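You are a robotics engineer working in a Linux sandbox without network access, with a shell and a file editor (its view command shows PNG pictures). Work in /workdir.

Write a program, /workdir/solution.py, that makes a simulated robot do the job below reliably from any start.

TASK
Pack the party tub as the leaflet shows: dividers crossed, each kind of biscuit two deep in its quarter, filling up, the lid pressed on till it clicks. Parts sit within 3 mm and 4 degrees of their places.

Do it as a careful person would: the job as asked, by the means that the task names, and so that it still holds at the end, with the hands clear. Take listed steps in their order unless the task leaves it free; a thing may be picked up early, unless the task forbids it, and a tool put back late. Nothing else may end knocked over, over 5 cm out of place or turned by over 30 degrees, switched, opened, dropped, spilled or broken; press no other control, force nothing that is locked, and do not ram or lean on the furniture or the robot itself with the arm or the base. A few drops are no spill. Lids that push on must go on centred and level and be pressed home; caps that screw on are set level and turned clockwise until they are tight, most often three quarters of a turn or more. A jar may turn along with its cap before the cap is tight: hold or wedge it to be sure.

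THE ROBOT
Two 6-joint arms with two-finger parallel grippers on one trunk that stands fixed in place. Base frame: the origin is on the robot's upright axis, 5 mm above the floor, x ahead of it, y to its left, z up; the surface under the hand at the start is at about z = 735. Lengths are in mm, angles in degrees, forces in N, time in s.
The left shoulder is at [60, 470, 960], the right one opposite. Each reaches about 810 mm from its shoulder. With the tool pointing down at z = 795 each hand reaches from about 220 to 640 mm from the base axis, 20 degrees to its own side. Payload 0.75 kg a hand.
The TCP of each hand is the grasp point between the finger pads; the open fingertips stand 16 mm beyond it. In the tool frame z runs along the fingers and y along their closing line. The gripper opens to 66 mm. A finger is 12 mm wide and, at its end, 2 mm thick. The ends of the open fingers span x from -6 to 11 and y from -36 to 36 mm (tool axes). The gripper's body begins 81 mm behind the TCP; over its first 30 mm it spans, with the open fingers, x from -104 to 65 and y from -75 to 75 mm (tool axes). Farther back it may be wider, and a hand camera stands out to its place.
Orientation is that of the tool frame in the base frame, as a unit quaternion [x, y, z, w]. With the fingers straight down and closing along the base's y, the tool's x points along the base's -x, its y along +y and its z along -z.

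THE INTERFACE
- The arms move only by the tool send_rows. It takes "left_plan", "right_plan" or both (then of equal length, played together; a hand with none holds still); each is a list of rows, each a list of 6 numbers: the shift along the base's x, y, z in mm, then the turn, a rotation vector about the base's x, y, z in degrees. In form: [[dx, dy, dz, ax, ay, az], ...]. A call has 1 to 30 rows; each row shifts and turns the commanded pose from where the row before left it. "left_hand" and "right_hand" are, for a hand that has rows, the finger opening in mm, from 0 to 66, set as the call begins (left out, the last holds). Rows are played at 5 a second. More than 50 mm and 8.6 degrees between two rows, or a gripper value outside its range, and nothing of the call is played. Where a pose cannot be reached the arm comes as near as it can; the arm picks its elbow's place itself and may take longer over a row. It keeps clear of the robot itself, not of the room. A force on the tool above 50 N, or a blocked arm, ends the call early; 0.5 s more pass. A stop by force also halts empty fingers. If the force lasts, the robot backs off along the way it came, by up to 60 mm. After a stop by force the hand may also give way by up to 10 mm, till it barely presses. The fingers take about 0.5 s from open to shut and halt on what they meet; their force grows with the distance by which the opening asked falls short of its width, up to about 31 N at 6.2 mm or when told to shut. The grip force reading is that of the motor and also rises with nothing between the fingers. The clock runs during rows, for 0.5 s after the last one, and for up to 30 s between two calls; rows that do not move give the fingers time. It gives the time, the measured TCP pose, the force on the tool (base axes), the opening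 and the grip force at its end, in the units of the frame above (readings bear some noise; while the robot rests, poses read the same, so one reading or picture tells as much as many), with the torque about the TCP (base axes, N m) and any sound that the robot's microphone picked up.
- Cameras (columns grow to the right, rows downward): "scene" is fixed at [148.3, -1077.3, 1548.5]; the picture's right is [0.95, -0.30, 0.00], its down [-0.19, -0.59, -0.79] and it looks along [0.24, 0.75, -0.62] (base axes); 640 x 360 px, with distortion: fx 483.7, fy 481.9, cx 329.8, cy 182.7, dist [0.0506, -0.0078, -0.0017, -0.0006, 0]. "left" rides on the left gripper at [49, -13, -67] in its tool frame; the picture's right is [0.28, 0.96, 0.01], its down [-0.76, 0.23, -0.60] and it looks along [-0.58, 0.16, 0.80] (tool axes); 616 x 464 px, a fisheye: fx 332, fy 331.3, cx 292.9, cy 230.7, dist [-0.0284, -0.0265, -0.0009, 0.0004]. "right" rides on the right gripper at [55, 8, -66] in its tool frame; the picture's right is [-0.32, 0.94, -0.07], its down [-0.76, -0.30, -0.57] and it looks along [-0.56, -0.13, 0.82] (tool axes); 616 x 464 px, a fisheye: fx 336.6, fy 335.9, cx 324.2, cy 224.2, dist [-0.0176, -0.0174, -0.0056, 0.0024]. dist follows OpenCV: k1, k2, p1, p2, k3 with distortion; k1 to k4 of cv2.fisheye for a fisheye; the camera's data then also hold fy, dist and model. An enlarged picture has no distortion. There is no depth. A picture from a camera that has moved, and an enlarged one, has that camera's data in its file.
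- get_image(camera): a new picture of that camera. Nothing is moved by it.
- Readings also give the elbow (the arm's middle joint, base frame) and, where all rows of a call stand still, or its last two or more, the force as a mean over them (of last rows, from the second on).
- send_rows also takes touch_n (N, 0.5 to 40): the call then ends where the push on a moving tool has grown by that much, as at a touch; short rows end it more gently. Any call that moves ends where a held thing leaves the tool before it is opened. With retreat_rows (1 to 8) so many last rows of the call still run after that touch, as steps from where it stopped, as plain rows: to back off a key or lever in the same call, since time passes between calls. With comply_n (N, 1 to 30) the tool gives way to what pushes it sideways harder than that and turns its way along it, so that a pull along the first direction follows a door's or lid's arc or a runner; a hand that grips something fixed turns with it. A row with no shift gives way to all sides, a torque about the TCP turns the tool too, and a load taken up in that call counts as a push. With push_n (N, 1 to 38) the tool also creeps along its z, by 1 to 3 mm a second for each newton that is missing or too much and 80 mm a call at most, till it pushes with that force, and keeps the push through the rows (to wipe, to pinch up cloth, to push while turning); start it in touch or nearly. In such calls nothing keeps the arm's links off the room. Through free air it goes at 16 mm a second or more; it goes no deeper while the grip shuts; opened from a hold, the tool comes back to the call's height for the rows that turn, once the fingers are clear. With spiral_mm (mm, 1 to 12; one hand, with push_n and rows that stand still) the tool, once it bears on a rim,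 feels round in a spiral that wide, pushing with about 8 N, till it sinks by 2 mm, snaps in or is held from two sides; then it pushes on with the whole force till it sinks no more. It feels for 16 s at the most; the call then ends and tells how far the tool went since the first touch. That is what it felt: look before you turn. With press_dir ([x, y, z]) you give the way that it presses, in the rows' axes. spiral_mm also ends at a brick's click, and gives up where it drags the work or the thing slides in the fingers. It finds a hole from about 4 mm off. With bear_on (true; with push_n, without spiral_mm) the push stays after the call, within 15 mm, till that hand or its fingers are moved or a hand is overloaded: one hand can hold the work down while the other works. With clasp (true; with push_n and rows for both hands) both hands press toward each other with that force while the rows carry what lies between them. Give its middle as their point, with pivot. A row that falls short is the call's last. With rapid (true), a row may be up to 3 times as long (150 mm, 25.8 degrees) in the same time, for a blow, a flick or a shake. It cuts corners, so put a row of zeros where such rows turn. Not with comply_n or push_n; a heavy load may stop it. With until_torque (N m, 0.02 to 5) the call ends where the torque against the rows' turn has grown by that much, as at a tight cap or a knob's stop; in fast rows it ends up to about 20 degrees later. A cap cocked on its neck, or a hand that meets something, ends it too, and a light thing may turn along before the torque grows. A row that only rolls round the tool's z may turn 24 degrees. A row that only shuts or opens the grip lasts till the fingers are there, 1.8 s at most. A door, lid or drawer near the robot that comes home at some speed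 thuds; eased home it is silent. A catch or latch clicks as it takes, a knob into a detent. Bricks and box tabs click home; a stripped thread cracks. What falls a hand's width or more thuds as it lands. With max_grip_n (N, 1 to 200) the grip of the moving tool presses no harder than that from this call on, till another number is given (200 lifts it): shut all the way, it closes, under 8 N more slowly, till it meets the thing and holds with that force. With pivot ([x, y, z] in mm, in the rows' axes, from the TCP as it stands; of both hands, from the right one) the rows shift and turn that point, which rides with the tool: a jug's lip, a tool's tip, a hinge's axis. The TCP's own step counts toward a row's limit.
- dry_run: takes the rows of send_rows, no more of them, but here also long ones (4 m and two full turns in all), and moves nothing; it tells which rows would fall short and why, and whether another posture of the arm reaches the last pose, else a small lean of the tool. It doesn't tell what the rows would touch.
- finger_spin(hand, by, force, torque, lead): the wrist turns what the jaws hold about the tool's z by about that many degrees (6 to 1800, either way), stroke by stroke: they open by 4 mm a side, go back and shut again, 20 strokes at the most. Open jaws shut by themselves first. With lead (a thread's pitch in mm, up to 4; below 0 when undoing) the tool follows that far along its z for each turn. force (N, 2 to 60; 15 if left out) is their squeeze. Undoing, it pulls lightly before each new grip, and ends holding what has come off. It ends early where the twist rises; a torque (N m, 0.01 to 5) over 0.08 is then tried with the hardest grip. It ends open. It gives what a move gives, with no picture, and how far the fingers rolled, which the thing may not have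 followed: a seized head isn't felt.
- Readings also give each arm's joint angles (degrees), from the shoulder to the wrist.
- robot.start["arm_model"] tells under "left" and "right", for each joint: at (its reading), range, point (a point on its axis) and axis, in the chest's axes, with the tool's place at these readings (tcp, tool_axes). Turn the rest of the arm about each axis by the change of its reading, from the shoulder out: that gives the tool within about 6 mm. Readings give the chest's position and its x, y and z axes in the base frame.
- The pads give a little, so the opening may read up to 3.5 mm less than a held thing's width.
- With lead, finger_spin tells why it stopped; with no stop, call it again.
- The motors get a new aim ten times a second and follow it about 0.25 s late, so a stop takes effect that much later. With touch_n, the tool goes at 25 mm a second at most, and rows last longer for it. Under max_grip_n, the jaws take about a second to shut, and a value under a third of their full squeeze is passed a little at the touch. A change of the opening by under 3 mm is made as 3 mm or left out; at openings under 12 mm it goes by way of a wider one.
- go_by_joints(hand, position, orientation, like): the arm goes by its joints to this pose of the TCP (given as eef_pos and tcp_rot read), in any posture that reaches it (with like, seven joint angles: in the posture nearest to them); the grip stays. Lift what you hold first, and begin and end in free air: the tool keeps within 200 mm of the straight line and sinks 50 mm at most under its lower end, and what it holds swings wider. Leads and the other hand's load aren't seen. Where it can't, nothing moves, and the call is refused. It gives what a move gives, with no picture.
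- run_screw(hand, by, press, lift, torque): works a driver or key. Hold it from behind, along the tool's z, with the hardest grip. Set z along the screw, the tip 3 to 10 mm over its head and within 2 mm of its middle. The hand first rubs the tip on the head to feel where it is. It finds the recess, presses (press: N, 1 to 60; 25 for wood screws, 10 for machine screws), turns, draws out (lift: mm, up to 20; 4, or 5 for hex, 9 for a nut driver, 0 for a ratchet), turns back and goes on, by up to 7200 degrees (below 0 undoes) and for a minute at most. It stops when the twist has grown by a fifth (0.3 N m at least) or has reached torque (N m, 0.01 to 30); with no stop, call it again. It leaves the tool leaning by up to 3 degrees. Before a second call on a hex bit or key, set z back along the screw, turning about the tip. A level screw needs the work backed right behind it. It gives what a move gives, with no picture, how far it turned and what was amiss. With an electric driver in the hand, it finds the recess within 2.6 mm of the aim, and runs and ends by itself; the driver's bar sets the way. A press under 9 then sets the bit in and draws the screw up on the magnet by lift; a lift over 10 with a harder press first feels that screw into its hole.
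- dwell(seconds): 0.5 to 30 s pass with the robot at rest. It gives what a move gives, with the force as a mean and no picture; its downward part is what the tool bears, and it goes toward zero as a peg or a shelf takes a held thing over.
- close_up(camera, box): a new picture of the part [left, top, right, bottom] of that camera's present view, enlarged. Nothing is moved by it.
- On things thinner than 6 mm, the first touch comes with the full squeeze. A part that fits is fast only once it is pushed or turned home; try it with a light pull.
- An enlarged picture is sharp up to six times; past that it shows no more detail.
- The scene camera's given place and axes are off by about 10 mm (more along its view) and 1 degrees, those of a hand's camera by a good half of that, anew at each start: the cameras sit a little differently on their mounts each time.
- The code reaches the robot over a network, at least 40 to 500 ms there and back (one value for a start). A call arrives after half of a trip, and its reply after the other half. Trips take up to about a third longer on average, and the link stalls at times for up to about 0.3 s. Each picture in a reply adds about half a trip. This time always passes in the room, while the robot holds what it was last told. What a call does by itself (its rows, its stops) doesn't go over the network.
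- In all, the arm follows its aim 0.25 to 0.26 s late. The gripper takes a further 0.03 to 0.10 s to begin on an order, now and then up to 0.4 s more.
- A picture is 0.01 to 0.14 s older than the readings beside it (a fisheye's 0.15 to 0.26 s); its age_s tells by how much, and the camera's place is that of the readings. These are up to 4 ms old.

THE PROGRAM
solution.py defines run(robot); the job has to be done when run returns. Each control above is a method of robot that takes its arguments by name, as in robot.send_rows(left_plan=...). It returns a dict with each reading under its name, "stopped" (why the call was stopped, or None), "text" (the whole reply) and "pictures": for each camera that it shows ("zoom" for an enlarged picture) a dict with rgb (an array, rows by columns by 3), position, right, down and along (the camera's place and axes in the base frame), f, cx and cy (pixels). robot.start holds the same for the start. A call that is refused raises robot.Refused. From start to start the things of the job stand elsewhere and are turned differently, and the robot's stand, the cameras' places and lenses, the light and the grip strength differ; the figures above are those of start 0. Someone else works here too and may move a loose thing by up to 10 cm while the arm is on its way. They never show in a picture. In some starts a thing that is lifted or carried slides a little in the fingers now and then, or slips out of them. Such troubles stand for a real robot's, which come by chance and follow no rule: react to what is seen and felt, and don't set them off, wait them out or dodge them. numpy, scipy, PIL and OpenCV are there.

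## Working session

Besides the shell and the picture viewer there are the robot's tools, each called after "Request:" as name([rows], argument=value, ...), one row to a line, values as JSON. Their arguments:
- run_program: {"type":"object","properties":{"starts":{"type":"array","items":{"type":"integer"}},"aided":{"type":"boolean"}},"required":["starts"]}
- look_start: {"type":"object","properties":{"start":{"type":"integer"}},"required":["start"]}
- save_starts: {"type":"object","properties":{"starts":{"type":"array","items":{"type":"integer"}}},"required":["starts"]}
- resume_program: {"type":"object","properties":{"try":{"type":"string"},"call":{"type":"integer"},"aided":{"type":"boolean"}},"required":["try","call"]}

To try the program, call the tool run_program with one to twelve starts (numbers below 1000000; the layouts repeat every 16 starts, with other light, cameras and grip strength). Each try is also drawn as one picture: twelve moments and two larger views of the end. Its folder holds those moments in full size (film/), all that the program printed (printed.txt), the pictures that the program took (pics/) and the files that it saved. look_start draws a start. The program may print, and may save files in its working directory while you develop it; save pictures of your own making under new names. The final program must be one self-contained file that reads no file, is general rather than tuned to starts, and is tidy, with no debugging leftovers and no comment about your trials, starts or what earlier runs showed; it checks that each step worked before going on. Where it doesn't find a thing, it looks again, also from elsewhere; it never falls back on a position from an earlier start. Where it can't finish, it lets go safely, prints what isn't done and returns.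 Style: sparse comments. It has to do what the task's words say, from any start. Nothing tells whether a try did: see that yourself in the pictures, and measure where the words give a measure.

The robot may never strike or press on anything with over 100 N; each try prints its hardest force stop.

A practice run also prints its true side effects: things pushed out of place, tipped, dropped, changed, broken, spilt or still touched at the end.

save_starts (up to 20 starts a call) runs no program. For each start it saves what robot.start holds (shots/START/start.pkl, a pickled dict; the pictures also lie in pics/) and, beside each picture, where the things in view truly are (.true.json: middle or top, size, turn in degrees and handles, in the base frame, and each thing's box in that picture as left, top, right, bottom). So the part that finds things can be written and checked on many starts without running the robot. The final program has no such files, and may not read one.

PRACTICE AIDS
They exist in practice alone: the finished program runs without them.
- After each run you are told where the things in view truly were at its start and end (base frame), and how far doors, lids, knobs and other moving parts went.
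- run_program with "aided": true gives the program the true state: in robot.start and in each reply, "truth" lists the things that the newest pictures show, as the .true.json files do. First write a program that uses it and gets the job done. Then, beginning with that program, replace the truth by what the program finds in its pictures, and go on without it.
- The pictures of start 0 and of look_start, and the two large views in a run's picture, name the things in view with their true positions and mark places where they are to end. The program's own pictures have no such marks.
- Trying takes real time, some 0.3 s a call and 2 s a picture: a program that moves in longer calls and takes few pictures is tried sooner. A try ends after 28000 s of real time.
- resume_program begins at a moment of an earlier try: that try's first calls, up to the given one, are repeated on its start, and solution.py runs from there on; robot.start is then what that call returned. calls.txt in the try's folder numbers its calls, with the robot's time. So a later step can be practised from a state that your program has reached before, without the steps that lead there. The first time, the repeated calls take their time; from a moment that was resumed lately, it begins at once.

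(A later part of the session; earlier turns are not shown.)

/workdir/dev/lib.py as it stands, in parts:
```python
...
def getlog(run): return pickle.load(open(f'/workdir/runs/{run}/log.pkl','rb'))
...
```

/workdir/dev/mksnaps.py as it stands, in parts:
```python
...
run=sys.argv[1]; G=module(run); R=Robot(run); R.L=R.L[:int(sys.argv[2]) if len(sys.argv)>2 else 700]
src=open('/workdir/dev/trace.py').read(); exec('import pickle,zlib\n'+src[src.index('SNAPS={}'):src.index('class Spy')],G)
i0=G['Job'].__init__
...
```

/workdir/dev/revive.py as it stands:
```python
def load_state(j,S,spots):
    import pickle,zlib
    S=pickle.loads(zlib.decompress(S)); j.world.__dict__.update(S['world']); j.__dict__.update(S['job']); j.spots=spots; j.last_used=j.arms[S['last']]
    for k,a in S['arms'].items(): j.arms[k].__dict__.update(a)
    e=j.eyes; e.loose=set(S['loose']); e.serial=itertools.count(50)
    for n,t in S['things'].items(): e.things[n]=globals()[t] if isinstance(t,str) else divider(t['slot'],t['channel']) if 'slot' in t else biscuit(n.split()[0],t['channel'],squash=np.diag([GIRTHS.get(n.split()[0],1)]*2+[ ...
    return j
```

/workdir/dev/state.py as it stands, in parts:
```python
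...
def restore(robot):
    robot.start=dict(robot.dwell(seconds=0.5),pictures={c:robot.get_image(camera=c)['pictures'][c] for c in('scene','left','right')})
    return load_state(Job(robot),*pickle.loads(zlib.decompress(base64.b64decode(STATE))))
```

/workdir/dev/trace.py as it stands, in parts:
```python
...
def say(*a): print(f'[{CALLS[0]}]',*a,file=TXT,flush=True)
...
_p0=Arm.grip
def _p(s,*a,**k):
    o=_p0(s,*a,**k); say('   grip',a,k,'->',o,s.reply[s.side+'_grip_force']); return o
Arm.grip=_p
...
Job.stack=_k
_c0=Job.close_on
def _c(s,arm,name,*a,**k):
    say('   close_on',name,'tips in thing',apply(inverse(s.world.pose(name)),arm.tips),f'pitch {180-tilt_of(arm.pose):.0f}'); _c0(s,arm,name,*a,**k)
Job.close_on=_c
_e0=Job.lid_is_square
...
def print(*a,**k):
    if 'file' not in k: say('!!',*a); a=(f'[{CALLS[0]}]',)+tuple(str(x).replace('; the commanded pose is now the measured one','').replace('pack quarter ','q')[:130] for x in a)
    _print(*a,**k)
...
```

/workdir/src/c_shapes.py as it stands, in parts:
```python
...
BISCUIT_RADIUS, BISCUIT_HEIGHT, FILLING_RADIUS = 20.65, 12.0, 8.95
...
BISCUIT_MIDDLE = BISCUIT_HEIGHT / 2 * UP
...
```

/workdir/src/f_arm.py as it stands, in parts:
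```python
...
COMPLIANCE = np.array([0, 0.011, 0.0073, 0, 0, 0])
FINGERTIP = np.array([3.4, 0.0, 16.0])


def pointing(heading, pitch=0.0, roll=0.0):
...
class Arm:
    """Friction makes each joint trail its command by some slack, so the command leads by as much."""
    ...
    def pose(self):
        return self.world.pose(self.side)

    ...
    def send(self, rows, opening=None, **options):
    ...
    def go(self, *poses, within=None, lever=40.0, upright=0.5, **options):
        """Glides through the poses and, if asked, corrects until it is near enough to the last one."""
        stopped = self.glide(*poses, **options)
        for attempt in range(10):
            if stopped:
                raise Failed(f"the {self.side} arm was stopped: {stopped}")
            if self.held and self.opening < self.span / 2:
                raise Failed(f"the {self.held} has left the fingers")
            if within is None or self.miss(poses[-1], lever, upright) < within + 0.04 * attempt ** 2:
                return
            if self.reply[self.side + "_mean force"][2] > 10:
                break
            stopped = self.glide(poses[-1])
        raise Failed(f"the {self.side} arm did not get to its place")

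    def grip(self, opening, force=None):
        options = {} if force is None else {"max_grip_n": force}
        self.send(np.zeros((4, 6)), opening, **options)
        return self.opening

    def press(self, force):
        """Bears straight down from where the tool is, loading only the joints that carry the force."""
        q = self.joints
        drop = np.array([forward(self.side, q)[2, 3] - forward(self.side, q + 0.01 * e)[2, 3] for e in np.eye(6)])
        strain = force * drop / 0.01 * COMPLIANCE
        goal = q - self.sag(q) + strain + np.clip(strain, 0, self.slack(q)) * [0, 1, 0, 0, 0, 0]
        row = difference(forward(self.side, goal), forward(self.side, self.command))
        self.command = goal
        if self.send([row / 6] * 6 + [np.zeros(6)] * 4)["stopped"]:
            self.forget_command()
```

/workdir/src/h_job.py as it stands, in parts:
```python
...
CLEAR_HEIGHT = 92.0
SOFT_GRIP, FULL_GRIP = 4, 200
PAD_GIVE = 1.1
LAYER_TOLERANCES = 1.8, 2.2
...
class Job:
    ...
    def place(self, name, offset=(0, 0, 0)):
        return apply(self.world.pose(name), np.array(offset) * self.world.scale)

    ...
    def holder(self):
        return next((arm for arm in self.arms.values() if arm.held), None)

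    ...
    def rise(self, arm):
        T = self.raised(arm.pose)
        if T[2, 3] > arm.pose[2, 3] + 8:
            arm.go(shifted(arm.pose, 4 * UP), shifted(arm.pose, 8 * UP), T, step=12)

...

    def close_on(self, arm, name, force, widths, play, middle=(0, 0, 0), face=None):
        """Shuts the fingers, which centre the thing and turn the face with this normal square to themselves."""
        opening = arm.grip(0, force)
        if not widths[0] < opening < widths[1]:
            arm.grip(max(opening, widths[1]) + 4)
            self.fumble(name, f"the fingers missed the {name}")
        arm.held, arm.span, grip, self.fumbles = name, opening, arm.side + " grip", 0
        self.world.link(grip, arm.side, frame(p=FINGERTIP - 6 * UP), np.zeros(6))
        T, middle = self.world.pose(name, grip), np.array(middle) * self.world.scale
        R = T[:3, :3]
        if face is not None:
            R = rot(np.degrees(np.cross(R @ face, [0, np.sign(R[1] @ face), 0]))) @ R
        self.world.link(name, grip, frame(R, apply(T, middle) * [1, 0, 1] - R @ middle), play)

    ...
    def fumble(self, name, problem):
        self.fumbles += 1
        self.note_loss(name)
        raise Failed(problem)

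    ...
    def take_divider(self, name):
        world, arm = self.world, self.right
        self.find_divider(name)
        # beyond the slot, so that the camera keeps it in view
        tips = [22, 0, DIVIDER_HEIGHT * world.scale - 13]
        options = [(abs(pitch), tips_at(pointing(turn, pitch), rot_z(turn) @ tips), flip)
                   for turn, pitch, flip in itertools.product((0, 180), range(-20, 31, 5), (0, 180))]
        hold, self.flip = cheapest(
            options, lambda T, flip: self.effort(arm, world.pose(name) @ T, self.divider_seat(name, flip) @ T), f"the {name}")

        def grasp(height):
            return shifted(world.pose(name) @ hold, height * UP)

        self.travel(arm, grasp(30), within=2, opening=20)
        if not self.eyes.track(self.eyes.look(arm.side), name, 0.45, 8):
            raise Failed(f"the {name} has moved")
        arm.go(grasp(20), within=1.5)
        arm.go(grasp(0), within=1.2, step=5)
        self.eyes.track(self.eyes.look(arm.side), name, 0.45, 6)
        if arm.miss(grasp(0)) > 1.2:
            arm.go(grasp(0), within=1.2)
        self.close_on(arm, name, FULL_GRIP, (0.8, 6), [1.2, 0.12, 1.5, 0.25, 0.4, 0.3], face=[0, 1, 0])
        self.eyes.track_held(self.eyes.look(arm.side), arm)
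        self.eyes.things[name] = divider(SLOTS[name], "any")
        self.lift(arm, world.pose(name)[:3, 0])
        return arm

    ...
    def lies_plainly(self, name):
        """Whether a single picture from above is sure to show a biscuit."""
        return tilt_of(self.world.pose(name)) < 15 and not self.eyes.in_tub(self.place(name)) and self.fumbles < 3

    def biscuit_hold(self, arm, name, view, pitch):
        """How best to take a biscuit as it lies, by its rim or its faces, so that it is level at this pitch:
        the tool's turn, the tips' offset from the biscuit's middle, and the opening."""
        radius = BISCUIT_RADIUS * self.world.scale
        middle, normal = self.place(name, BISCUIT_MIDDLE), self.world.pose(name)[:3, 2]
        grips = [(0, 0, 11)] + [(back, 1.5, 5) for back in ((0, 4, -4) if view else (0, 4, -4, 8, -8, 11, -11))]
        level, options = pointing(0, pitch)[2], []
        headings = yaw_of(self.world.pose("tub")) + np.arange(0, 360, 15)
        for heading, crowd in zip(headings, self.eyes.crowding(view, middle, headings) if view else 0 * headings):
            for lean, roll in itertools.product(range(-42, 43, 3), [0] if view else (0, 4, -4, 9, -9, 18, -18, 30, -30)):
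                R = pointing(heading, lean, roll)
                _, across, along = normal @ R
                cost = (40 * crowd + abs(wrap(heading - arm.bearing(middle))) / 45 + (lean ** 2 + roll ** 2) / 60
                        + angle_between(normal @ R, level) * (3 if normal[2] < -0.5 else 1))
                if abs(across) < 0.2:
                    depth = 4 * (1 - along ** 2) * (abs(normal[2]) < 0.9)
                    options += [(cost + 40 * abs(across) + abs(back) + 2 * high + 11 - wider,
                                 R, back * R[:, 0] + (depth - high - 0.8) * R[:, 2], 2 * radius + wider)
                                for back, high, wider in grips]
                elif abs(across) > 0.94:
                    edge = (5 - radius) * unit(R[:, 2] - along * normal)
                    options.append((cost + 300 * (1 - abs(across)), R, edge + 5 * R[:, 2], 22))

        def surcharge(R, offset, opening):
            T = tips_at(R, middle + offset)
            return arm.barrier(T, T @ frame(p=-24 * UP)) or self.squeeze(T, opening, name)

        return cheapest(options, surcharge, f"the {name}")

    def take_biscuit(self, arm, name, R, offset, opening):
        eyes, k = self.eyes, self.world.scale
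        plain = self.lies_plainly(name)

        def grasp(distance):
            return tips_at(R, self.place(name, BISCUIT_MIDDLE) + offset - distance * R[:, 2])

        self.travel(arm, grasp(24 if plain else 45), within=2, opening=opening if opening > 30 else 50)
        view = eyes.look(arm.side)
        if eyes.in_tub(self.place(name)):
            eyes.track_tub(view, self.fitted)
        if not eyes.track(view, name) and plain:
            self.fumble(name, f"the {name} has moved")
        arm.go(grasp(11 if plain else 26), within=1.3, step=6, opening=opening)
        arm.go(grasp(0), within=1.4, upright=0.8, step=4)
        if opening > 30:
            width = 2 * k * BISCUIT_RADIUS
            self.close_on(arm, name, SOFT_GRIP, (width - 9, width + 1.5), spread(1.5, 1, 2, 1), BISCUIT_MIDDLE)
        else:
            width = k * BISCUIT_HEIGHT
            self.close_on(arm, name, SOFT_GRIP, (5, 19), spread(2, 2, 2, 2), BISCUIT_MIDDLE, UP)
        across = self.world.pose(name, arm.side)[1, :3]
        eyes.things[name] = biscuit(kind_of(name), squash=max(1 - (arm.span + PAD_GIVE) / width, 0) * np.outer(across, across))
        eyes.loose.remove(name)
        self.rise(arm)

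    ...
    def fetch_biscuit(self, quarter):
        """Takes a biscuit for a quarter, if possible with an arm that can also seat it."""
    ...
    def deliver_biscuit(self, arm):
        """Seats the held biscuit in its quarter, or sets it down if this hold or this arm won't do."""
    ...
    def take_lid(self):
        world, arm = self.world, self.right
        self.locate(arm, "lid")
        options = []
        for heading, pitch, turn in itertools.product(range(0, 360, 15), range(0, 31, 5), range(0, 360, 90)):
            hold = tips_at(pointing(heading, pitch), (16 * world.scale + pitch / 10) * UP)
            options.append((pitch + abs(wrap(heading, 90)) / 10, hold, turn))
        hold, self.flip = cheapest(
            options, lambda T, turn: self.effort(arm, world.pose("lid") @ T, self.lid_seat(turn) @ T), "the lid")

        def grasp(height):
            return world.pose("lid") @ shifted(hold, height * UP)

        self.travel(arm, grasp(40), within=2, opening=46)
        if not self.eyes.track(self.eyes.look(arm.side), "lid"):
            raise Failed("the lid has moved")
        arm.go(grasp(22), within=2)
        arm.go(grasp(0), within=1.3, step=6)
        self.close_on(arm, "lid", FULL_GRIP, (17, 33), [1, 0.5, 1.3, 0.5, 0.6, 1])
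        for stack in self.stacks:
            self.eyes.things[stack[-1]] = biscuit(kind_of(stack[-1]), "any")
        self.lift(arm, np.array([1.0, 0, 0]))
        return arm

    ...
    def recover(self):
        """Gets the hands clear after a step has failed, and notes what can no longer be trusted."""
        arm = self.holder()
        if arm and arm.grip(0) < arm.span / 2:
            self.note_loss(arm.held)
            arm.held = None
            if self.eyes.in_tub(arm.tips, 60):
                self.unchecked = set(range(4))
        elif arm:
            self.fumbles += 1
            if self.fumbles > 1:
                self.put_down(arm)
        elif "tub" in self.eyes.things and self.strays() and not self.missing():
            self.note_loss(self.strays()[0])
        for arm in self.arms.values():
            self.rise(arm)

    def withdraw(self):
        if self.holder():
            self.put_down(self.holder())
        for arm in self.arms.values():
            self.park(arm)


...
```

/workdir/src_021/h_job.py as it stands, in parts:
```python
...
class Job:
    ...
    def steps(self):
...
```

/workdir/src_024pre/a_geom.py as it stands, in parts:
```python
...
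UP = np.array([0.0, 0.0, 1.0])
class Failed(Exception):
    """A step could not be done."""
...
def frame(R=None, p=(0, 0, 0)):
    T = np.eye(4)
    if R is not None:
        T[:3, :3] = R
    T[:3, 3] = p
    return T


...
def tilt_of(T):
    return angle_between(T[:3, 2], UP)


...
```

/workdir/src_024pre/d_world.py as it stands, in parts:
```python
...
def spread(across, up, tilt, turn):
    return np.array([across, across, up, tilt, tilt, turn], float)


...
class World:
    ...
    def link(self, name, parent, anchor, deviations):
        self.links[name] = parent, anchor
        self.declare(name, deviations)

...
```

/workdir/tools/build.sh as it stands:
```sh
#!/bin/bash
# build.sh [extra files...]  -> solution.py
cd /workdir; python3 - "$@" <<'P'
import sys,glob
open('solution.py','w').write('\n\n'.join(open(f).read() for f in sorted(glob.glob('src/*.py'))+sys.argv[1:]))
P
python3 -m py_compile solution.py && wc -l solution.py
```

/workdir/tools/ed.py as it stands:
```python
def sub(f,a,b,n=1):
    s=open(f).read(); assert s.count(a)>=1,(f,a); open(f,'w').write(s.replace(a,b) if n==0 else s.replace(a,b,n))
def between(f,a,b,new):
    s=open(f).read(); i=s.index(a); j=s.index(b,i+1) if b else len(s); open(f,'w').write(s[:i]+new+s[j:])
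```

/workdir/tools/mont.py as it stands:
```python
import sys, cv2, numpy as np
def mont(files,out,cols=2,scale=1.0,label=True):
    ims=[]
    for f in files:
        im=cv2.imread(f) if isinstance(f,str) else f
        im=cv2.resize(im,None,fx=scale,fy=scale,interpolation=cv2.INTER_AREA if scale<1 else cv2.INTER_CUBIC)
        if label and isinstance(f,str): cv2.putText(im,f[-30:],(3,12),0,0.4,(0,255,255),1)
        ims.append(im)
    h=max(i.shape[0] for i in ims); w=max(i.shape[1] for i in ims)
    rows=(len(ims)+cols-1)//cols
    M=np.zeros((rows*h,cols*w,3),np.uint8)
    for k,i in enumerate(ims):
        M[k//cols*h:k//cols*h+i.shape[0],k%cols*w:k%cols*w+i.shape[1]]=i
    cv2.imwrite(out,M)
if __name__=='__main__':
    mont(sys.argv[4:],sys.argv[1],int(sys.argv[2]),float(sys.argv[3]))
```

```bash
cd /workdir && python3 - <<'E'
import sys; sys.path.insert(0,'dev')
from lib import *
for run in ('024_start37','024_start48','024_start49','024_start51','024_start52','024_start61','023_start53','023_start54','023_start56','022_start34'):
  L=getlog(run); E=[]; H=[]
  for s in('left','right'):
    prev=None
    for i,(n,k,r) in enumerate(L):
      if s+'_opening' not in r: continue
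      g,F=r[s+'_opening'],r[s+'_grip_force']
      if 46<g<62: E.append(F)
      if 30<g<43 and F>1 and prev and prev[0]==g: H.append(F-prev[1])
      prev=(g,F)
  print(run,len(E),f'empty mean {np.mean(E):.2f} max {np.sort(E)[-3:]}  held sd {np.std(H)/1.41:.2f}')
L=getlog('024_start49')
for n,k,r in L:
    if r.get('stopped'): print(r['stopped'], r['right_opening'], r['right_grip_force'])
E
```

```text
024_start37 87 empty mean 0.07 max [ 0.20  0.20  0.20]  held sd 0.29
024_start48 141 empty mean 0.06 max [ 0.20  0.20  0.20]  held sd 0.31
024_start49 50 empty mean 0.05 max [ 0.10  0.20  0.20]  held sd 0.31
024_start51 226 empty mean 0.06 max [ 0.20  0.20  0.20]  held sd 0.31
024_start52 231 empty mean 0.07 max [ 0.20  0.20  0.30]  held sd 0.30
024_start61 238 empty mean 0.06 max [ 0.20  0.20  0.20]  held sd 0.29
023_start53 90 empty mean 0.05 max [ 0.20  0.20  0.20]  held sd 0.31
023_start54 129 empty mean 0.05 max [ 0.20  0.20  0.30]  held sd 0.28
023_start56 183 empty mean 0.06 max [ 0.20  0.20  0.20]  held sd 0.31
022_start34 240 empty mean 0.06 max [ 0.20  0.20  0.20]  held sd 0.21
stopped in row 8 (right hand): the held thing left the tool; the commanded pose is now the measured one 0.0 22.5
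```

```bash
cd /workdir && cat tools/ed.py; cat dev/state.py | cut -c1-160 | head -30; cat tools/resume.py | head -30
```

```text
def sub(f,a,b,n=1):
    s=open(f).read(); assert s.count(a)>=1,(f,a); open(f,'w').write(s.replace(a,b) if n==0 else s.replace(a,b,n))
def between(f,a,b,new):
    s=open(f).read(); i=s.index(a); j=s.index(b,i+1) if b else len(s); open(f,'w').write(s[:i]+new+s[j:])
def load_state(j,S,spots):
    import pickle,zlib
    S=pickle.loads(zlib.decompress(S)); j.world.__dict__.update(S['world']); j.__dict__.update(S['job']); j.spots=spots; j.last_used=j.arms[S['last']]
    for k,a in S['arms'].items(): j.arms[k].__dict__.update(a)
    e=j.eyes; e.loose=set(S['loose']); e.serial=itertools.count(50)
    for n,t in S['things'].items(): e.things[n]=globals()[t] if isinstance(t,str) else divider(t['slot'],t['channel']) if 'slot' in t else biscuit(n.split()[0],
    return j

import pickle,base64,zlib
STATE=b'eJxkulN0JVywrt0dp4MV292xbdu2bZsrdsd20rFt27Ztmyv/3t9/xrk5dTfHqJrz6h311KzXH0KodurnD4+fl12eHKrfK/w2ZMTKElTOQihM7ikm1SY5zDPpQsdM8orHxMLxxLDpkYUNf8YUlESkYNAL
def restore(robot):
    robot.start=dict(robot.dwell(seconds=0.5),pictures={c:robot.get_image(camera=c)['pictures'][c] for c in('scene','left','right')})
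    return load_state(Job(robot),*pickle.loads(zlib.decompress(base64.b64decode(STATE))))
import sys,base64,pickle,zlib
run,call=sys.argv[1],int(sys.argv[2]); S=pickle.load(open(f'/workdir/runs/{run}/snaps.pkl','rb'))
open('/workdir/dev/state.py','w').write(open('/workdir/dev/revive.py').read()+f'''
import pickle,base64,zlib
STATE={base64.b64encode(zlib.compress(pickle.dumps((S[call],S['spots']))))!r}
def restore(robot):
    robot.start=dict(robot.dwell(seconds=0.5),pictures={{c:robot.get_image(camera=c)['pictures'][c] for c in('scene','left','right')}})
    return load_state(Job(robot),*pickle.loads(zlib.decompress(base64.b64decode(STATE))))
''')
S=pickle.loads(zlib.decompress(S[call])); print(S['job']['stacks'],S['loose'],[a['held'] for a in S['arms'].values()])
```

```bash
cd /workdir && cp -r src src_028
python3 - <<'E'
import sys; sys.path.insert(0,'tools')
from ed import *
f='src/f_arm.py'
sub(f,'''FINGERTIP = np.array([3.4, 0.0, 16.0])
''','''FINGERTIP = np.array([3.4, 0.0, 16.0])
SOFT_GRIP, FULL_GRIP = 4, 200
''')
sub(f,'''            if self.held and self.opening < self.span / 2:''','''            if self.held and not self.feels(self.span / 2):''')
sub(f,'''        self.send(np.zeros((4, 6)), opening, **options)
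        return self.opening
''','''        self.send(np.zeros((4, 6)), opening, **options)

    def grip_forces(self, count=4):
        """The present reading and then fresh ones, as they are noisy."""
        for i in range(count):
            yield (self.send(np.zeros((1, 6))) if i else self.reply)[self.side + "_grip_force"]

    def feels(self, least_width):
        return self.opening > least_width and any(force > 0.35 for force in self.grip_forces())

    def pinch(self, width):
        """Closes on a soft thing, a millimetre deeper each time, until it is felt. Shutting on it would dent it."""
        for depth in range(6):
            if depth:
                self.grip(self.opening + 5)
            # each is made as the gripper's least step of 3 mm, after which it does not bear down any further
            for _ in range(2 if depth else round((self.opening - width + 1.5) / 3)):
                self.grip(self.opening - 2, SOFT_GRIP)
            if np.mean(list(self.grip_forces())) > 0.95:
                return
''')
f='src/h_job.py'
sub(f,'SOFT_GRIP, FULL_GRIP = 4, 200\n','')
sub(f,'PAD_GIVE = 1.1','PAD_GIVE = 0.7')
between(f,'    def close_on(','        self.world.link(grip, arm.side','''    def note_hold(self, arm, name, widths, play, middle=(0, 0, 0), face=None):
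        """Checks a grip. The fingers have centred the thing and turned the face with this normal square to themselves."""
        if arm.opening > widths[1] or not arm.feels(widths[0]):
            arm.grip(max(arm.opening, widths[1]) + 4)
            self.fumble(name, f"the fingers missed the {name}")
        arm.held, arm.span, grip, self.fumbles = name, arm.opening, arm.side + " grip", 0
''')
sub(f,'''        self.close_on(arm, name, FULL_GRIP, (0.8, 6),''','''        arm.grip(0, FULL_GRIP)
        self.note_hold(arm, name, (0.8, 6),''')
sub(f,'''        self.close_on(arm, "lid", FULL_GRIP, (17, 33),''','''        arm.grip(0, FULL_GRIP)
        self.note_hold(arm, "lid", (17, 33),''')
between(f,'''        if opening > 30:
            width = 2 * k''','''        across = self.world.pose(name, arm.side)[1, :3]''','''        width = k * (2 * BISCUIT_RADIUS if by_rim else BISCUIT_HEIGHT)
        arm.pinch(width)
        if by_rim:
            self.note_hold(arm, name, (width - 7, width + 1.5), spread(1.5, 1, 2, 1), BISCUIT_MIDDLE)
        else:
            self.note_hold(arm, name, (5, 19), spread(2, 2, 2, 2), BISCUIT_MIDDLE, UP)
''')
sub(f,'''        plain = self.lies_plainly(name)

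        def grasp(distance):''','''        plain, by_rim = self.lies_plainly(name), opening > 30

        def grasp(distance):''')
sub(f,'within=2, opening=opening if opening > 30 else 50)','within=2, opening=opening if by_rim else 50, max_grip_n=FULL_GRIP)')
sub(f,'''        arm.go(grasp(0), within=1.4, upright=0.8, step=4)
''','''        arm.go(grasp(0), within=1.4, upright=0.8, step=4, max_grip_n=SOFT_GRIP)
''')
sub(f,'grips = [(0, 0, 11)] + [(back, 1.5, 5) for','grips = [(0, 0, 10.4)] + [(back, 1.5, 4.5) for')
sub(f,'2 * high + 11 - wider,','2 * high + 10.4 - wider,')
sub(f,'edge + 5 * R[:, 2], 22))','edge + 5 * R[:, 2], BISCUIT_HEIGHT * self.world.scale + 10.4))')
sub(f,'if arm and arm.grip(0) < arm.span / 2:','if arm and not arm.feels(arm.span / 2):')
f='dev/trace.py'
sub(f,"o=_p0(s,*a,**k); say('   grip',a,k,'->',o,s.reply[s.side+'_grip_force']); return o","_p0(s,*a,**k); say(f'   grip {a[0]:.1f}',*a[1:],'->',s.opening,s.reply[s.side+'_grip_force'])")
sub(f,'_c0=Job.close_on','_c0=Job.note_hold'); sub(f,'Job.close_on=_c','Job.note_hold=_c')
sub(f,"""f'pitch {180-tilt_of(arm.pose):.0f}'); _c0""","""f'pitch {180-tilt_of(arm.pose):.0f} depth {41.3*s.world.scale-arm.opening:.1f} F',arm.reply[arm.side+'_grip_force']); _c0""")
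E
cat > dev/x.py <<'E'
def run(robot):
    j=restore(robot); W=41.3*j.world.scale
    def curve(arm,n):
        out=[]
        for i in range(n):
            arm.grip(W+10.4,200); c=CALLS[0]; o=arm.opening; p0(arm,W); out.append(f'{o-W:.1f}>{W-arm.opening:.1f}/{np.mean(list(arm.grip_forces())):.1f}({CALLS[0]-c-3})')
        print(*out)
    p0=Arm.pinch
    curve(j.left,10); j.left.grip(W+10); j.rise(j.left)
    Arm.pinch=lambda s,w:curve(s,3)
    for q in (3,2,1,0):
        if not j.stacks[q]:
            j.fetch_biscuit(q); j.deliver_biscuit(j.holder())
    j.withdraw()
E
tools/build.sh dev/state.py dev/x.py dev/trace.py
```

```text
2380 solution.py
```

Request:
resume_program(try="024_start37", call=135)

```text
start 37: the program ran to its end; ended at 1152 s after 540 calls; force stops 0; side effects: biscuit strawberry broken; picture: runs/029_start37/film.png
truly, at the start (base frame, mm): party tub middle [420.0, -34.0, 763.0], turned -67.0 degrees; tub divider middle [434.0, -371.0, 764.0], turned -173.0 degrees; tub divider middle [434.0, -406.0, 764.0], turned -167.0 degrees; pandan biscuit middle [316.0, 181.0, 750.0], turned -135.0 degrees; pandan biscuit middle [292.0, 311.0, 750.0], turned 0.0 degrees; chocolate biscuit middle [249.0, 150.0, 750.0], turned -97.0 degrees; chocolate biscuit middle [319.0, 115.0, 750.0], turned -175.0 degrees; strawberry biscuit middle [233.0, 303.0, 750.0], turned -80.0 degrees; strawberry biscuit middle [309.0, 250.0, 750.0], turned -175.0 degrees; butter biscuit middle [263.0, 99.0, 750.0], turned 115.0 degrees; butter biscuit middle [247.0, 220.0, 750.0], turned 111.0 degrees; tub lid middle [439.0, -258.0, 763.0], turned -80.0 degrees; middle bearing block middle [471.0, 316.0, 762.0], turned -137.0 degrees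; lower bearing block middle [395.0, 375.0, 750.0], turned -31.0 degrees; upper bearing block middle [514.0, 382.0, 761.0], turned -131.0 degrees; biscuit tray middle [281.0, 198.0, 746.0], turned -82.0 degrees
truly, at the end (base frame, mm): party tub middle [418.0, -34.0, 763.0], turned -67.0 degrees; tub divider middle [418.0, -34.0, 761.0], turned -67.0 degrees; tub divider middle [418.0, -34.0, 761.0], turned 23.0 degrees; pandan biscuit middle [316.0, 181.0, 750.0], turned -135.0 degrees; pandan biscuit middle [438.0, 13.0, 750.0], turned -31.0 degrees; chocolate biscuit middle [249.0, 150.0, 750.0], turned -97.0 degrees; chocolate biscuit middle [467.0, -54.0, 750.0], turned 140.0 degrees; strawberry biscuit middle [233.0, 303.0, 750.0], turned -80.0 degrees; strawberry biscuit middle [311.0, 248.0, 750.0], turned 178.0 degrees; butter biscuit middle [370.0, -14.0, 750.0], turned -170.0 degrees; butter biscuit middle [247.0, 220.0, 750.0], turned 111.0 degrees; tub lid middle [439.0, -258.0, 763.0], turned -80.0 degrees; biscuit tray middle [281.0, 198.0, 746.0], turned -82.0 degrees; lower bearing block middle [395.0, 375.0, 750.0], turned -31.0 degrees; middle bearing block middle [471.0, 316.0, 762.0], turned -137.0 degrees; lower bearing block middle [404.0, 459.0, 750.0], turned -81.0 degrees
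[414] 9.3>5.9/0.9(37) 10.1>5.2/0.1(37) 10.8>6.2/0.1(37) 10.8>6.2/0.1(37) 10.8>6.2/0.1(37) 10.8>6.2/0.1(37) 10.8>6.2/0.1(37) 10.8>6.2/0.1(37) 10.8>6.2/0.1(37) 10.8>6.2/0.1(37)
[473] 10.3>1.2/3.1(13) 10.8>1.2/2.8(7) 10.8>0.7/1.2(19)
[527] 10.1>0.9/3.0(7) 10.1>0.9/2.7(7) 10.1>0.9/2.6(7)
Traceback (most recent call last):
  File "solution.py", line 2376, in run
    try: _run(Spy(robot))
         ~~~~^^^^^^^^^^^^
  File "solution.py", line 2227, in run
    j.fetch_biscuit(q); j.deliver_biscuit(j.holder())
    ~~~~~~~~~~~~~~~^^^
  File "solution.py", line 2300, in g
    r=f(s,*a,**k)
  File "solution.py", line 1886, in fetch_biscuit
    self.fumble(name, f"the {name} has moved")
    ~~~~~~~~~~~^^^^^^^^^^^^^^^^^^^^^^^^^^^^^^^
  File "solution.py", line 1564, in fumble
    raise Failed(problem)
<run_path>.Failed: the strawberry biscuit 2 has moved
```

```bash
cd /workdir && grep " grip " runs/029_start37/trace.txt | sed 's/ *grip//' | awk '{printf "%s; ",$0}' | cut -c1-1500; echo; echo; grep " grip " runs/029_start37/trace.txt | tail -62 | sed 's/ *grip//' | awk '{printf "%s; ",$0}' | cut -c1-1500
```

```text
[5] 49.1 200 -> 48.0 0.0; [6] 46.0 4 -> 45.0 0.0; [7] 43.0 4 -> 42.0 0.1; [8] 40.0 4 -> 39.0 0.0; [9] 37.0 4 -> 37.0 0.1; [13] 42.0 -> 42.0 0.0; [14] 40.0 4 -> 39.0 0.1; [15] 37.0 4 -> 36.0 0.1; [19] 41.0 -> 41.0 0.1; [20] 39.0 4 -> 38.0 0.1; [21] 36.0 4 -> 35.0 0.0; [25] 40.0 -> 40.0 0.1; [26] 38.0 4 -> 37.0 0.0; [27] 35.0 4 -> 34.0 0.3; [31] 39.0 -> 39.0 0.0; [32] 37.0 4 -> 36.0 0.1; [33] 34.0 4 -> 33.2 1.3; [37] 38.2 -> 38.2 0.0; [38] 36.2 4 -> 35.2 0.0; [39] 33.2 4 -> 32.8 1.0; [46] 49.1 200 -> 48.8 0.1; [47] 46.8 4 -> 45.8 0.1; [48] 43.8 4 -> 42.8 0.1; [49] 40.8 4 -> 39.8 0.1; [50] 37.8 4 -> 36.8 0.1; [54] 41.8 -> 41.8 0.0; [55] 39.8 4 -> 38.8 0.0; [56] 36.8 4 -> 35.8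 0.0; [60] 40.8 -> 40.8 0.1; [61] 38.8 4 -> 37.8 0.1; [62] 35.8 4 -> 34.8 0.0; [66] 39.8 -> 39.8 0.1; [67] 37.8 4 -> 36.8 0.0; [68] 34.8 4 -> 34.0 0.4; [72] 39.0 -> 39.0 0.0; [73] 37.0 4 -> 36.0 0.1; [74] 34.0 4 -> 33.2 0.6; [78] 38.2 -> 38.2 0.0; [79] 36.2 4 -> 35.2 0.0; [80] 33.2 4 -> 33.5 0.0; [87] 49.1 200 -> 49.5 0.0; [88] 47.5 4 -> 46.5 0.0; [89] 44.5 4 -> 43.5 0.1; [90] 41.5 4 -> 40.5 0.0; [91] 38.5 4 -> 37.5 0.1; [95] 42.5 -> 42.5 0.1; [96] 40.5 4 -> 39.5 0.1; [97] 37.5 4 -> 36.5 0.0; [101] 41.5 -> 41.5 0.0; [102] 39.5 4 -> 38.5 0.1; [103] 36.5 4 -> 35.5 0.0; [107] 40.5 -> 40.5 0.1; [108] 38.5 4 -> 37.5 0.0; [109] 35.5 4 -> 34.5 0.0; [113] 39.5 -> 39.5 0.0; [114] 37.5 4 -> 36.5 0.0; [115] 34.5 4 -> 33.5 0.1; [119] 38.5 -> 38.5 0.0; [120] 36.5 4 -> 35.5 0.0; [121] 33.5 4 -> 32.5 0.0; [128] 49.1 200 ->


[374] 49.1 200 -> 49.5 0.0; [375] 47.5 4 -> 46.5 0.1; [376] 44.5 4 -> 43.5 0.1; [377] 41.5 4 -> 40.5 0.0; [378] 38.5 4 -> 37.5 0.0; [382] 42.5 -> 42.5 0.0; [383] 40.5 4 -> 39.5 0.0; [384] 37.5 4 -> 36.5 0.1; [388] 41.5 -> 41.5 0.0; [389] 39.5 4 -> 38.5 0.0; [390] 36.5 4 -> 35.5 0.0; [394] 40.5 -> 40.5 0.1; [395] 38.5 4 -> 37.5 0.1; [396] 35.5 4 -> 34.5 0.0; [400] 39.5 -> 39.5 0.0; [401] 37.5 4 -> 36.5 0.2; [402] 34.5 4 -> 33.5 0.0; [406] 38.5 -> 38.5 0.1; [407] 36.5 4 -> 35.5 0.1; [408] 33.5 4 -> 32.5 0.1; [415] 48.7 -> 48.5 0.1; [423] 49.1 200 -> 49.0 0.1; [424] 47.0 4 -> 46.0 0.0; [425] 44.0 4 -> 43.0 0.1; [426] 41.0 4 -> 42.0 0.1; [427] 40.0 4 -> 38.2 0.9; [431] 43.2 -> 43.2 0.1; [432] 41.2 4 -> 40.2 0.0; [433] 38.2 4 -> 37.5 3.2; [440] 49.1 200 -> 49.5 0.1; [441] 47.5 4 -> 46.5 0.1; [442] 44.5 4 -> 43.5 0.0; [443] 41.5 4 -> 40.5 0.1; [444] 38.5 4 -> 37.5 3.0; [451] 49.1 200 -> 49.5 0.0; [452] 47.5 4 -> 48.5 0.0; [453] 46.5 4 -> 45.5 0.0; [454] 43.5 4 -> 42.5 0.1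; [455] 40.5 4 -> 39.5 0.0; [459] 44.5 -> 44.5 0.0; [460] 42.5 4 -> 41.5 0.0; [461] 39.5 4 -> 38.5 0.1; [465] 43.5 -> 43.5 0.1; [466] 41.5 4 -> 40.5 0.1; [467] 38.5 4 -> 38.0 1.4; [484] 42.0 -> 42.0 0.1; [495] 49.1 200 -> 48.8 0.0; [496] 46.8 4 -> 45.8 0.1; [497] 43.8 4 -> 42.8 0.1; [498] 40.8 4 -> 39.8 0.1; [499] 37.8 4 -> 37.8 2.3; [506] 49.1 200 -> 48.8 0.0; [507] 46.8 4 -> 45.8 0.1; [508] 43.8 4 -> 42.8 0.1; [509] 40.8 4 -> 39.8 0.1; [510] 37.8 4 -> 37.8 2.6; [517] 49.1 200 -> 48.8 0.1; [518] 46.8 4 -> 45.8 0.1
```

```bash
cd /workdir && sed -i 's/SOFT_GRIP, FULL_GRIP = 4, 200/SOFT_GRIP, FULL_GRIP = 1, 200/' src/f_arm.py && cat > dev/x.py <<'E'
def run(robot):
    j=restore(robot); W=41.3*j.world.scale
    def curve(arm,ds):
        out=[]
        for d in ds:
            arm.grip(W+12,200); arm.grip(W+6-d); o=arm.opening; arm.grip(o-2,1); o=arm.opening; arm.grip(o-2,1)
            out.append(f'{W-o+3:.1f}>{W-arm.opening:.1f}/{np.mean(list(arm.grip_forces(3))):.1f}')
        print(*out[:9]); print(*out[9:]); arm.grip(W+10); j.rise(arm)
    curve(j.left,[1]*5+[1.7]*7+[2.3]*3+[1]*3)
    def pinch(s,w): curve(s,[1]*3+[1.7]*5+[2.5]*3+[1]*2); raise Failed('x')
    Arm.pinch=pinch
    j.eyes.loose={n for n in j.eyes.loose if 'straw' not in n or j.place(n)[0]<270}
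    for k in('strawberry','pandan'):
        try: j.fetch_biscuit(j.order.index(k))
        except Failed as e: print(e)
    j.withdraw()
E
tools/build.sh dev/state.py dev/x.py dev/trace.py
```

```text
2382 solution.py
```

Request:
resume_program(try="024_start37", call=135)

```text
start 37: the program ran to its end; ended at 820 s after 289 calls; force stops 0; side effects: biscuit pandan broken; biscuit strawberry broken; biscuit strawberry broken; picture: runs/030_start37/film.png
truly, at the start (base frame, mm): party tub middle [420.0, -34.0, 763.0], turned -67.0 degrees; tub divider middle [434.0, -371.0, 764.0], turned -173.0 degrees; tub divider middle [434.0, -406.0, 764.0], turned -167.0 degrees; pandan biscuit middle [316.0, 181.0, 750.0], turned -135.0 degrees; pandan biscuit middle [292.0, 311.0, 750.0], turned 0.0 degrees; chocolate biscuit middle [249.0, 150.0, 750.0], turned -97.0 degrees; chocolate biscuit middle [319.0, 115.0, 750.0], turned -175.0 degrees; strawberry biscuit middle [233.0, 303.0, 750.0], turned -80.0 degrees; strawberry biscuit middle [309.0, 250.0, 750.0], turned -175.0 degrees; butter biscuit middle [263.0, 99.0, 750.0], turned 115.0 degrees; butter biscuit middle [247.0, 220.0, 750.0], turned 111.0 degrees; tub lid middle [439.0, -258.0, 763.0], turned -80.0 degrees; middle bearing block middle [471.0, 316.0, 762.0], turned -137.0 degrees; lower bearing block middle [395.0, 375.0, 750.0], turned -31.0 degrees; upper bearing block middle [514.0, 382.0, 761.0], turned -131.0 degrees; biscuit tray middle [281.0, 198.0, 746.0], turned -82.0 degrees
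truly, at the end (base frame, mm): party tub middle [418.0, -34.0, 763.0], turned -67.0 degrees; tub divider middle [418.0, -34.0, 761.0], turned -67.0 degrees; tub divider middle [418.0, -34.0, 761.0], turned 23.0 degrees; pandan biscuit middle [316.0, 181.0, 750.0], turned -135.0 degrees; pandan biscuit middle [292.0, 310.0, 750.0], turned -1.0 degrees; chocolate biscuit middle [249.0, 150.0, 750.0], turned -97.0 degrees; chocolate biscuit middle [319.0, 115.0, 750.0], turned -175.0 degrees; strawberry biscuit middle [232.0, 302.0, 750.0], turned -82.0 degrees; strawberry biscuit middle [309.0, 249.0, 750.0], turned -176.0 degrees; butter biscuit middle [370.0, -14.0, 750.0], turned -170.0 degrees; butter biscuit middle [247.0, 220.0, 750.0], turned 111.0 degrees; tub lid middle [439.0, -258.0, 763.0], turned -80.0 degrees; lower bearing block middle [404.0, 459.0, 750.0], turned -81.0 degrees; lower bearing block middle [395.0, 375.0, 750.0], turned -31.0 degrees; middle bearing block middle [477.0, 454.0, 762.0], turned -78.0 degrees; upper bearing block middle [514.0, 382.0, 761.0], turned -131.0 degrees
[112] -1.3>-1.3/0.1 -1.3>-1.3/0.1 0.7>0.7/0.6 0.7>1.2/0.8 -0.8>-0.8/0.0 -0.8>-0.8/0.0 1.2>0.9/0.8 1.9>1.7/1.2 2.7>1.2/0.0
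[112] -0.8>-0.8/0.1 -0.8>-0.8/0.1 1.2>1.2/0.0 2.2>2.2/0.1 2.2>2.2/0.1 0.2>0.2/0.1 -0.8>-2.8/0.1 1.2>-0.5/0.2 1.2>1.2/0.0
[200] 0.7>1.5/0.9 -0.5>-0.5/0.1 -0.5>-0.5/0.0 -0.3>-0.3/0.1 -0.3>-0.3/0.0 0.2>0.2/0.2 -0.3>-0.8/0.0 2.2>1.7/1.1 2.7>1.7/0.1
[200] 0.7>-1.3/0.0 2.7>1.5/0.5 0.5>-1.3/0.8 -1.3>-1.3/0.0
[202] x
[286] 0.7>0.9/2.3 0.9>0.5/0.9 1.5>0.7/1.8 1.7>0.9/2.5 1.9>0.9/2.6 1.9>0.5/0.1 1.5>1.5/0.0 1.5>1.5/0.1 2.5>2.5/0.1
[286] 2.5>0.5/0.2 2.5>2.5/0.0 0.5>-1.5/0.0 -1.3>-1.5/0.0
[288] x
```

```bash
cd /workdir && cat > dev/x.py <<'E'
def run(robot):
    j=restore(robot); W=41.3*j.world.scale
    def curve(arm,n):
        out=[]
        for i in range(n):
            arm.grip(0,1); o,F=arm.opening,arm.reply[arm.side+'_grip_force']; G=np.mean(list(arm.grip_forces(3))[1:])
            out.append(f'{W-o:.1f}/{F}>{W-arm.opening:.1f}/{G:.1f}'); d=W-arm.opening
            arm.grip(W+11)
            if d>3: break
        print(*out[:7]); print(*out[7:14]); print(*out[14:]); j.rise(arm)
    curve(j.left,20)
    def pinch(s,w): curve(s,20); raise Failed('x')
    Arm.pinch=pinch
    j.eyes.loose={n for n in j.eyes.loose if 'straw' not in n or j.place(n)[0]<270}
    for k in('strawberry','pandan'):
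        try: j.fetch_biscuit(j.order.index(k))
        except Failed as e: pass
    j.withdraw()
E
tools/build.sh dev/state.py dev/x.py dev/trace.py
```

```text
2384 solution.py
```

Request:
resume_program(try="024_start37", call=135)

```text
start 37: the program ran to its end; ended at 508 s after 105 calls; force stops 0; side effects: biscuit strawberry broken; picture: runs/031_start37/film.png
truly, at the start (base frame, mm): party tub middle [420.0, -34.0, 763.0], turned -67.0 degrees; tub divider middle [434.0, -371.0, 764.0], turned -173.0 degrees; tub divider middle [434.0, -406.0, 764.0], turned -167.0 degrees; pandan biscuit middle [316.0, 181.0, 750.0], turned -135.0 degrees; pandan biscuit middle [292.0, 311.0, 750.0], turned 0.0 degrees; chocolate biscuit middle [249.0, 150.0, 750.0], turned -97.0 degrees; chocolate biscuit middle [319.0, 115.0, 750.0], turned -175.0 degrees; strawberry biscuit middle [233.0, 303.0, 750.0], turned -80.0 degrees; strawberry biscuit middle [309.0, 250.0, 750.0], turned -175.0 degrees; butter biscuit middle [263.0, 99.0, 750.0], turned 115.0 degrees; butter biscuit middle [247.0, 220.0, 750.0], turned 111.0 degrees; tub lid middle [439.0, -258.0, 763.0], turned -80.0 degrees; middle bearing block middle [471.0, 316.0, 762.0], turned -137.0 degrees; lower bearing block middle [395.0, 375.0, 750.0], turned -31.0 degrees; upper bearing block middle [514.0, 382.0, 761.0], turned -131.0 degrees; biscuit tray middle [281.0, 198.0, 746.0], turned -82.0 degrees
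truly, at the end (base frame, mm): party tub middle [418.0, -34.0, 763.0], turned -67.0 degrees; tub divider middle [418.0, -34.0, 761.0], turned -67.0 degrees; tub divider middle [418.0, -34.0, 761.0], turned 23.0 degrees; pandan biscuit middle [316.0, 181.0, 750.0], turned -135.0 degrees; pandan biscuit middle [293.0, 312.0, 750.0], turned -3.0 degrees; chocolate biscuit middle [249.0, 150.0, 750.0], turned -97.0 degrees; chocolate biscuit middle [319.0, 115.0, 750.0], turned -175.0 degrees; strawberry biscuit middle [233.0, 304.0, 750.0], turned -80.0 degrees; strawberry biscuit middle [309.0, 249.0, 750.0], turned -175.0 degrees; butter biscuit middle [370.0, -14.0, 750.0], turned -170.0 degrees; butter biscuit middle [247.0, 220.0, 750.0], turned 111.0 degrees; tub lid middle [439.0, -258.0, 763.0], turned -80.0 degrees; lower bearing block middle [404.0, 459.0, 750.0], turned -81.0 degrees; lower bearing block middle [395.0, 375.0, 750.0], turned -31.0 degrees; middle bearing block middle [477.0, 454.0, 762.0], turned -78.0 degrees; upper bearing block middle [514.0, 382.0, 761.0], turned -131.0 degrees
[12] 3.2/2.0>2.9/2.2 3.7/1.9>3.7/2.3
[12]
[12]
[27] 2.2/1.7>2.2/1.6 4.2/1.2>5.9/2.7
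[27]
[27]
[103] 0.9/2.4>0.9/2.2 0.9/2.7>0.9/3.0 0.7/1.2>0.7/1.4 0.9/2.6>0.9/2.2 1.2/2.6>1.2/2.6 1.2/2.6>1.2/2.8 0.7/0.9>0.7/1.3
[103] 2.2/2.1>2.2/2.7 2.5/3.2>2.5/2.8 2.7/2.3>2.7/2.6 2.9/2.8>2.9/2.8 2.9/2.5>2.9/2.4 2.9/3.0>2.9/2.5 2.9/2.9>2.9/2.6
[103] 2.9/2.3>2.9/2.7 2.9/2.7>2.9/2.7 3.2/2.5>3.2/2.6
```

```bash
cd /workdir && cat > dev/x.py <<'E'
def run(robot):
    j=restore(robot); W=41.3*j.world.scale
    def curve(arm,ds,step,ask):
        out=[]
        for d in ds:
            arm.grip(W+9,200); arm.grip(W+step-d); o=arm.opening; arm.grip(o-ask)
            out.append(f'{W-o+step:.1f}>{W-arm.opening:.1f}/{np.mean(list(arm.grip_forces(3))):.1f}')
        print(*out[:9]); print(*out[9:]); arm.grip(W+10); j.rise(arm)
    curve(j.left,[1]*6+[1.7]*6+[2.3]*3+[1]*3,3,1.7)
    P=iter([(4,3.55),(3,1.7),(4,3.55)])
    def pinch(s,w): p=next(P); curve(s,[1]*6+[1.5]*6+[2 if p[0]==4 else 2.6]*3+[1]*2,*p); raise Failed('x')
    Arm.pinch=pinch
    j.eyes.loose={n for n in j.eyes.loose if 'straw' not in n or j.place(n)[0]<270}
    for k in('strawberry','pandan','chocolate'):
        try: j.fetch_biscuit(j.order.index(k))
        except Failed as e: pass
    j.withdraw()
E
tools/build.sh dev/state.py dev/x.py dev/trace.py
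```

```text
2383 solution.py
```

Request:
resume_program(try="024_start37", call=135)

```text
start 37: the program ran to its end; ended at 950 s after 380 calls; force stops 0; side effects: biscuit chocolate broken; biscuit strawberry broken; picture: runs/032_start37/film.png
truly, at the start (base frame, mm): party tub middle [420.0, -34.0, 763.0], turned -67.0 degrees; tub divider middle [434.0, -371.0, 764.0], turned -173.0 degrees; tub divider middle [434.0, -406.0, 764.0], turned -167.0 degrees; pandan biscuit middle [316.0, 181.0, 750.0], turned -135.0 degrees; pandan biscuit middle [292.0, 311.0, 750.0], turned 0.0 degrees; chocolate biscuit middle [249.0, 150.0, 750.0], turned -97.0 degrees; chocolate biscuit middle [319.0, 115.0, 750.0], turned -175.0 degrees; strawberry biscuit middle [233.0, 303.0, 750.0], turned -80.0 degrees; strawberry biscuit middle [309.0, 250.0, 750.0], turned -175.0 degrees; butter biscuit middle [263.0, 99.0, 750.0], turned 115.0 degrees; butter biscuit middle [247.0, 220.0, 750.0], turned 111.0 degrees; tub lid middle [439.0, -258.0, 763.0], turned -80.0 degrees; middle bearing block middle [471.0, 316.0, 762.0], turned -137.0 degrees; lower bearing block middle [395.0, 375.0, 750.0], turned -31.0 degrees; upper bearing block middle [514.0, 382.0, 761.0], turned -131.0 degrees; biscuit tray middle [281.0, 198.0, 746.0], turned -82.0 degrees
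truly, at the end (base frame, mm): party tub middle [418.0, -34.0, 763.0], turned -67.0 degrees; tub divider middle [418.0, -34.0, 761.0], turned -67.0 degrees; tub divider middle [418.0, -34.0, 761.0], turned 23.0 degrees; pandan biscuit middle [316.0, 181.0, 750.0], turned -135.0 degrees; pandan biscuit middle [293.0, 312.0, 750.0], turned -2.0 degrees; chocolate biscuit middle [249.0, 150.0, 750.0], turned -97.0 degrees; chocolate biscuit middle [320.0, 115.0, 750.0], turned -175.0 degrees; strawberry biscuit middle [233.0, 303.0, 750.0], turned -80.0 degrees; strawberry biscuit middle [309.0, 249.0, 750.0], turned -175.0 degrees; butter biscuit middle [370.0, -14.0, 750.0], turned -170.0 degrees; butter biscuit middle [247.0, 220.0, 750.0], turned 111.0 degrees; tub lid middle [439.0, -258.0, 763.0], turned -80.0 degrees; lower bearing block middle [404.0, 459.0, 750.0], turned -81.0 degrees; lower bearing block middle [395.0, 375.0, 750.0], turned -31.0 degrees; middle bearing block middle [477.0, 454.0, 762.0], turned -78.0 degrees; upper bearing block middle [514.0, 382.0, 761.0], turned -131.0 degrees
[94] 0.7>-2.3/0.0 0.7>-2.3/0.1 0.7>-2.3/0.0 0.7>-2.3/0.1 0.7>-2.3/0.0 0.7>-2.3/0.1 1.7>-1.3/0.0 1.7>-1.3/0.0 1.7>-1.3/0.1
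[94] 1.7>-1.3/0.0 1.7>-1.3/0.1 1.7>-1.3/0.0 2.7>2.2/1.7 2.2>1.7/1.2 2.7>-0.3/0.1 0.7>0.5/0.4 1.5>-1.5/0.0 1.5>-1.5/0.1
[187] 0.7>0.7/0.2 0.7>0.5/0.2 1.5>1.2/0.7 1.2>0.9/0.5 0.9>-0.8/0.1 1.2>0.9/0.5 1.9>1.2/0.1 1.2>0.2/0.0 1.2>0.2/0.1
[187] 1.2>0.2/0.1 1.2>0.2/0.0 1.2>0.2/0.1 2.2>1.2/0.0 2.2>1.2/0.1 2.2>1.2/0.1 1.2>0.2/0.0 1.2>0.2/0.1
[281] 0.7>-2.3/0.1 0.7>-2.3/0.0 0.7>-2.3/0.0 0.7>-2.3/0.0 0.7>-2.3/0.1 0.7>-2.3/0.1 1.7>-1.3/0.1 1.7>-1.3/0.0 1.7>-1.3/0.1
[281] 1.7>-1.3/0.0 1.7>-1.3/0.1 1.7>-1.3/0.0 2.7>-0.3/0.0 2.7>-0.3/0.1 2.7>-0.3/0.1 0.7>-2.3/0.1 0.7>-2.3/0.1
[377] 0.9>1.2/4.1 1.2>0.5/1.8 0.5>-0.5/0.1 0.5>-0.5/0.0 0.5>-0.5/0.1 0.5>-0.5/0.1 1.5>0.7/2.3 1.7>0.7/2.2 1.7>0.7/2.5
[377] 1.7>0.9/0.1 1.9>1.9/0.0 1.9>1.9/0.0 1.9>1.9/0.1 1.9>1.9/0.0 1.9>1.9/0.1 0.9>0.9/0.0 0.9>0.9/0.0
```

```bash
cd /workdir && cat > dev/x.py <<'E'
def run(robot):
    j=restore(robot); W=41.3*j.world.scale
    def curve(arm,ds):
        out=[]
        for d in ds:
            arm.grip(W+3-d,200); o=arm.opening; arm.grip(o-2.05)
            out.append(f'{W-o+3:.1f}>{W-arm.opening:.1f}/{np.mean(list(arm.grip_forces(2))):.1f}'); arm.grip(W+10)
            arm.go(arm.pose@frame(p=[0,2.5*(-1)**len(out),0]),step=3)
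        print(*out[:9]); print(*out[9:]); j.rise(arm)
    D=[1.5]*8+[2.2]*5+[1.5]*2
    curve(j.left,D)
    def pinch(s,w): curve(s,D); raise Failed('x')
    Arm.pinch=pinch
    j.eyes.loose={n for n in j.eyes.loose if 'straw' not in n or j.place(n)[0]<270}
    for k in('strawberry','pandan','chocolate'):
        try: j.fetch_biscuit(j.order.index(k))
        except Failed as e: pass
    j.withdraw()
E
tools/build.sh dev/state.py dev/x.py dev/trace.py
```

```text
2384 solution.py
```

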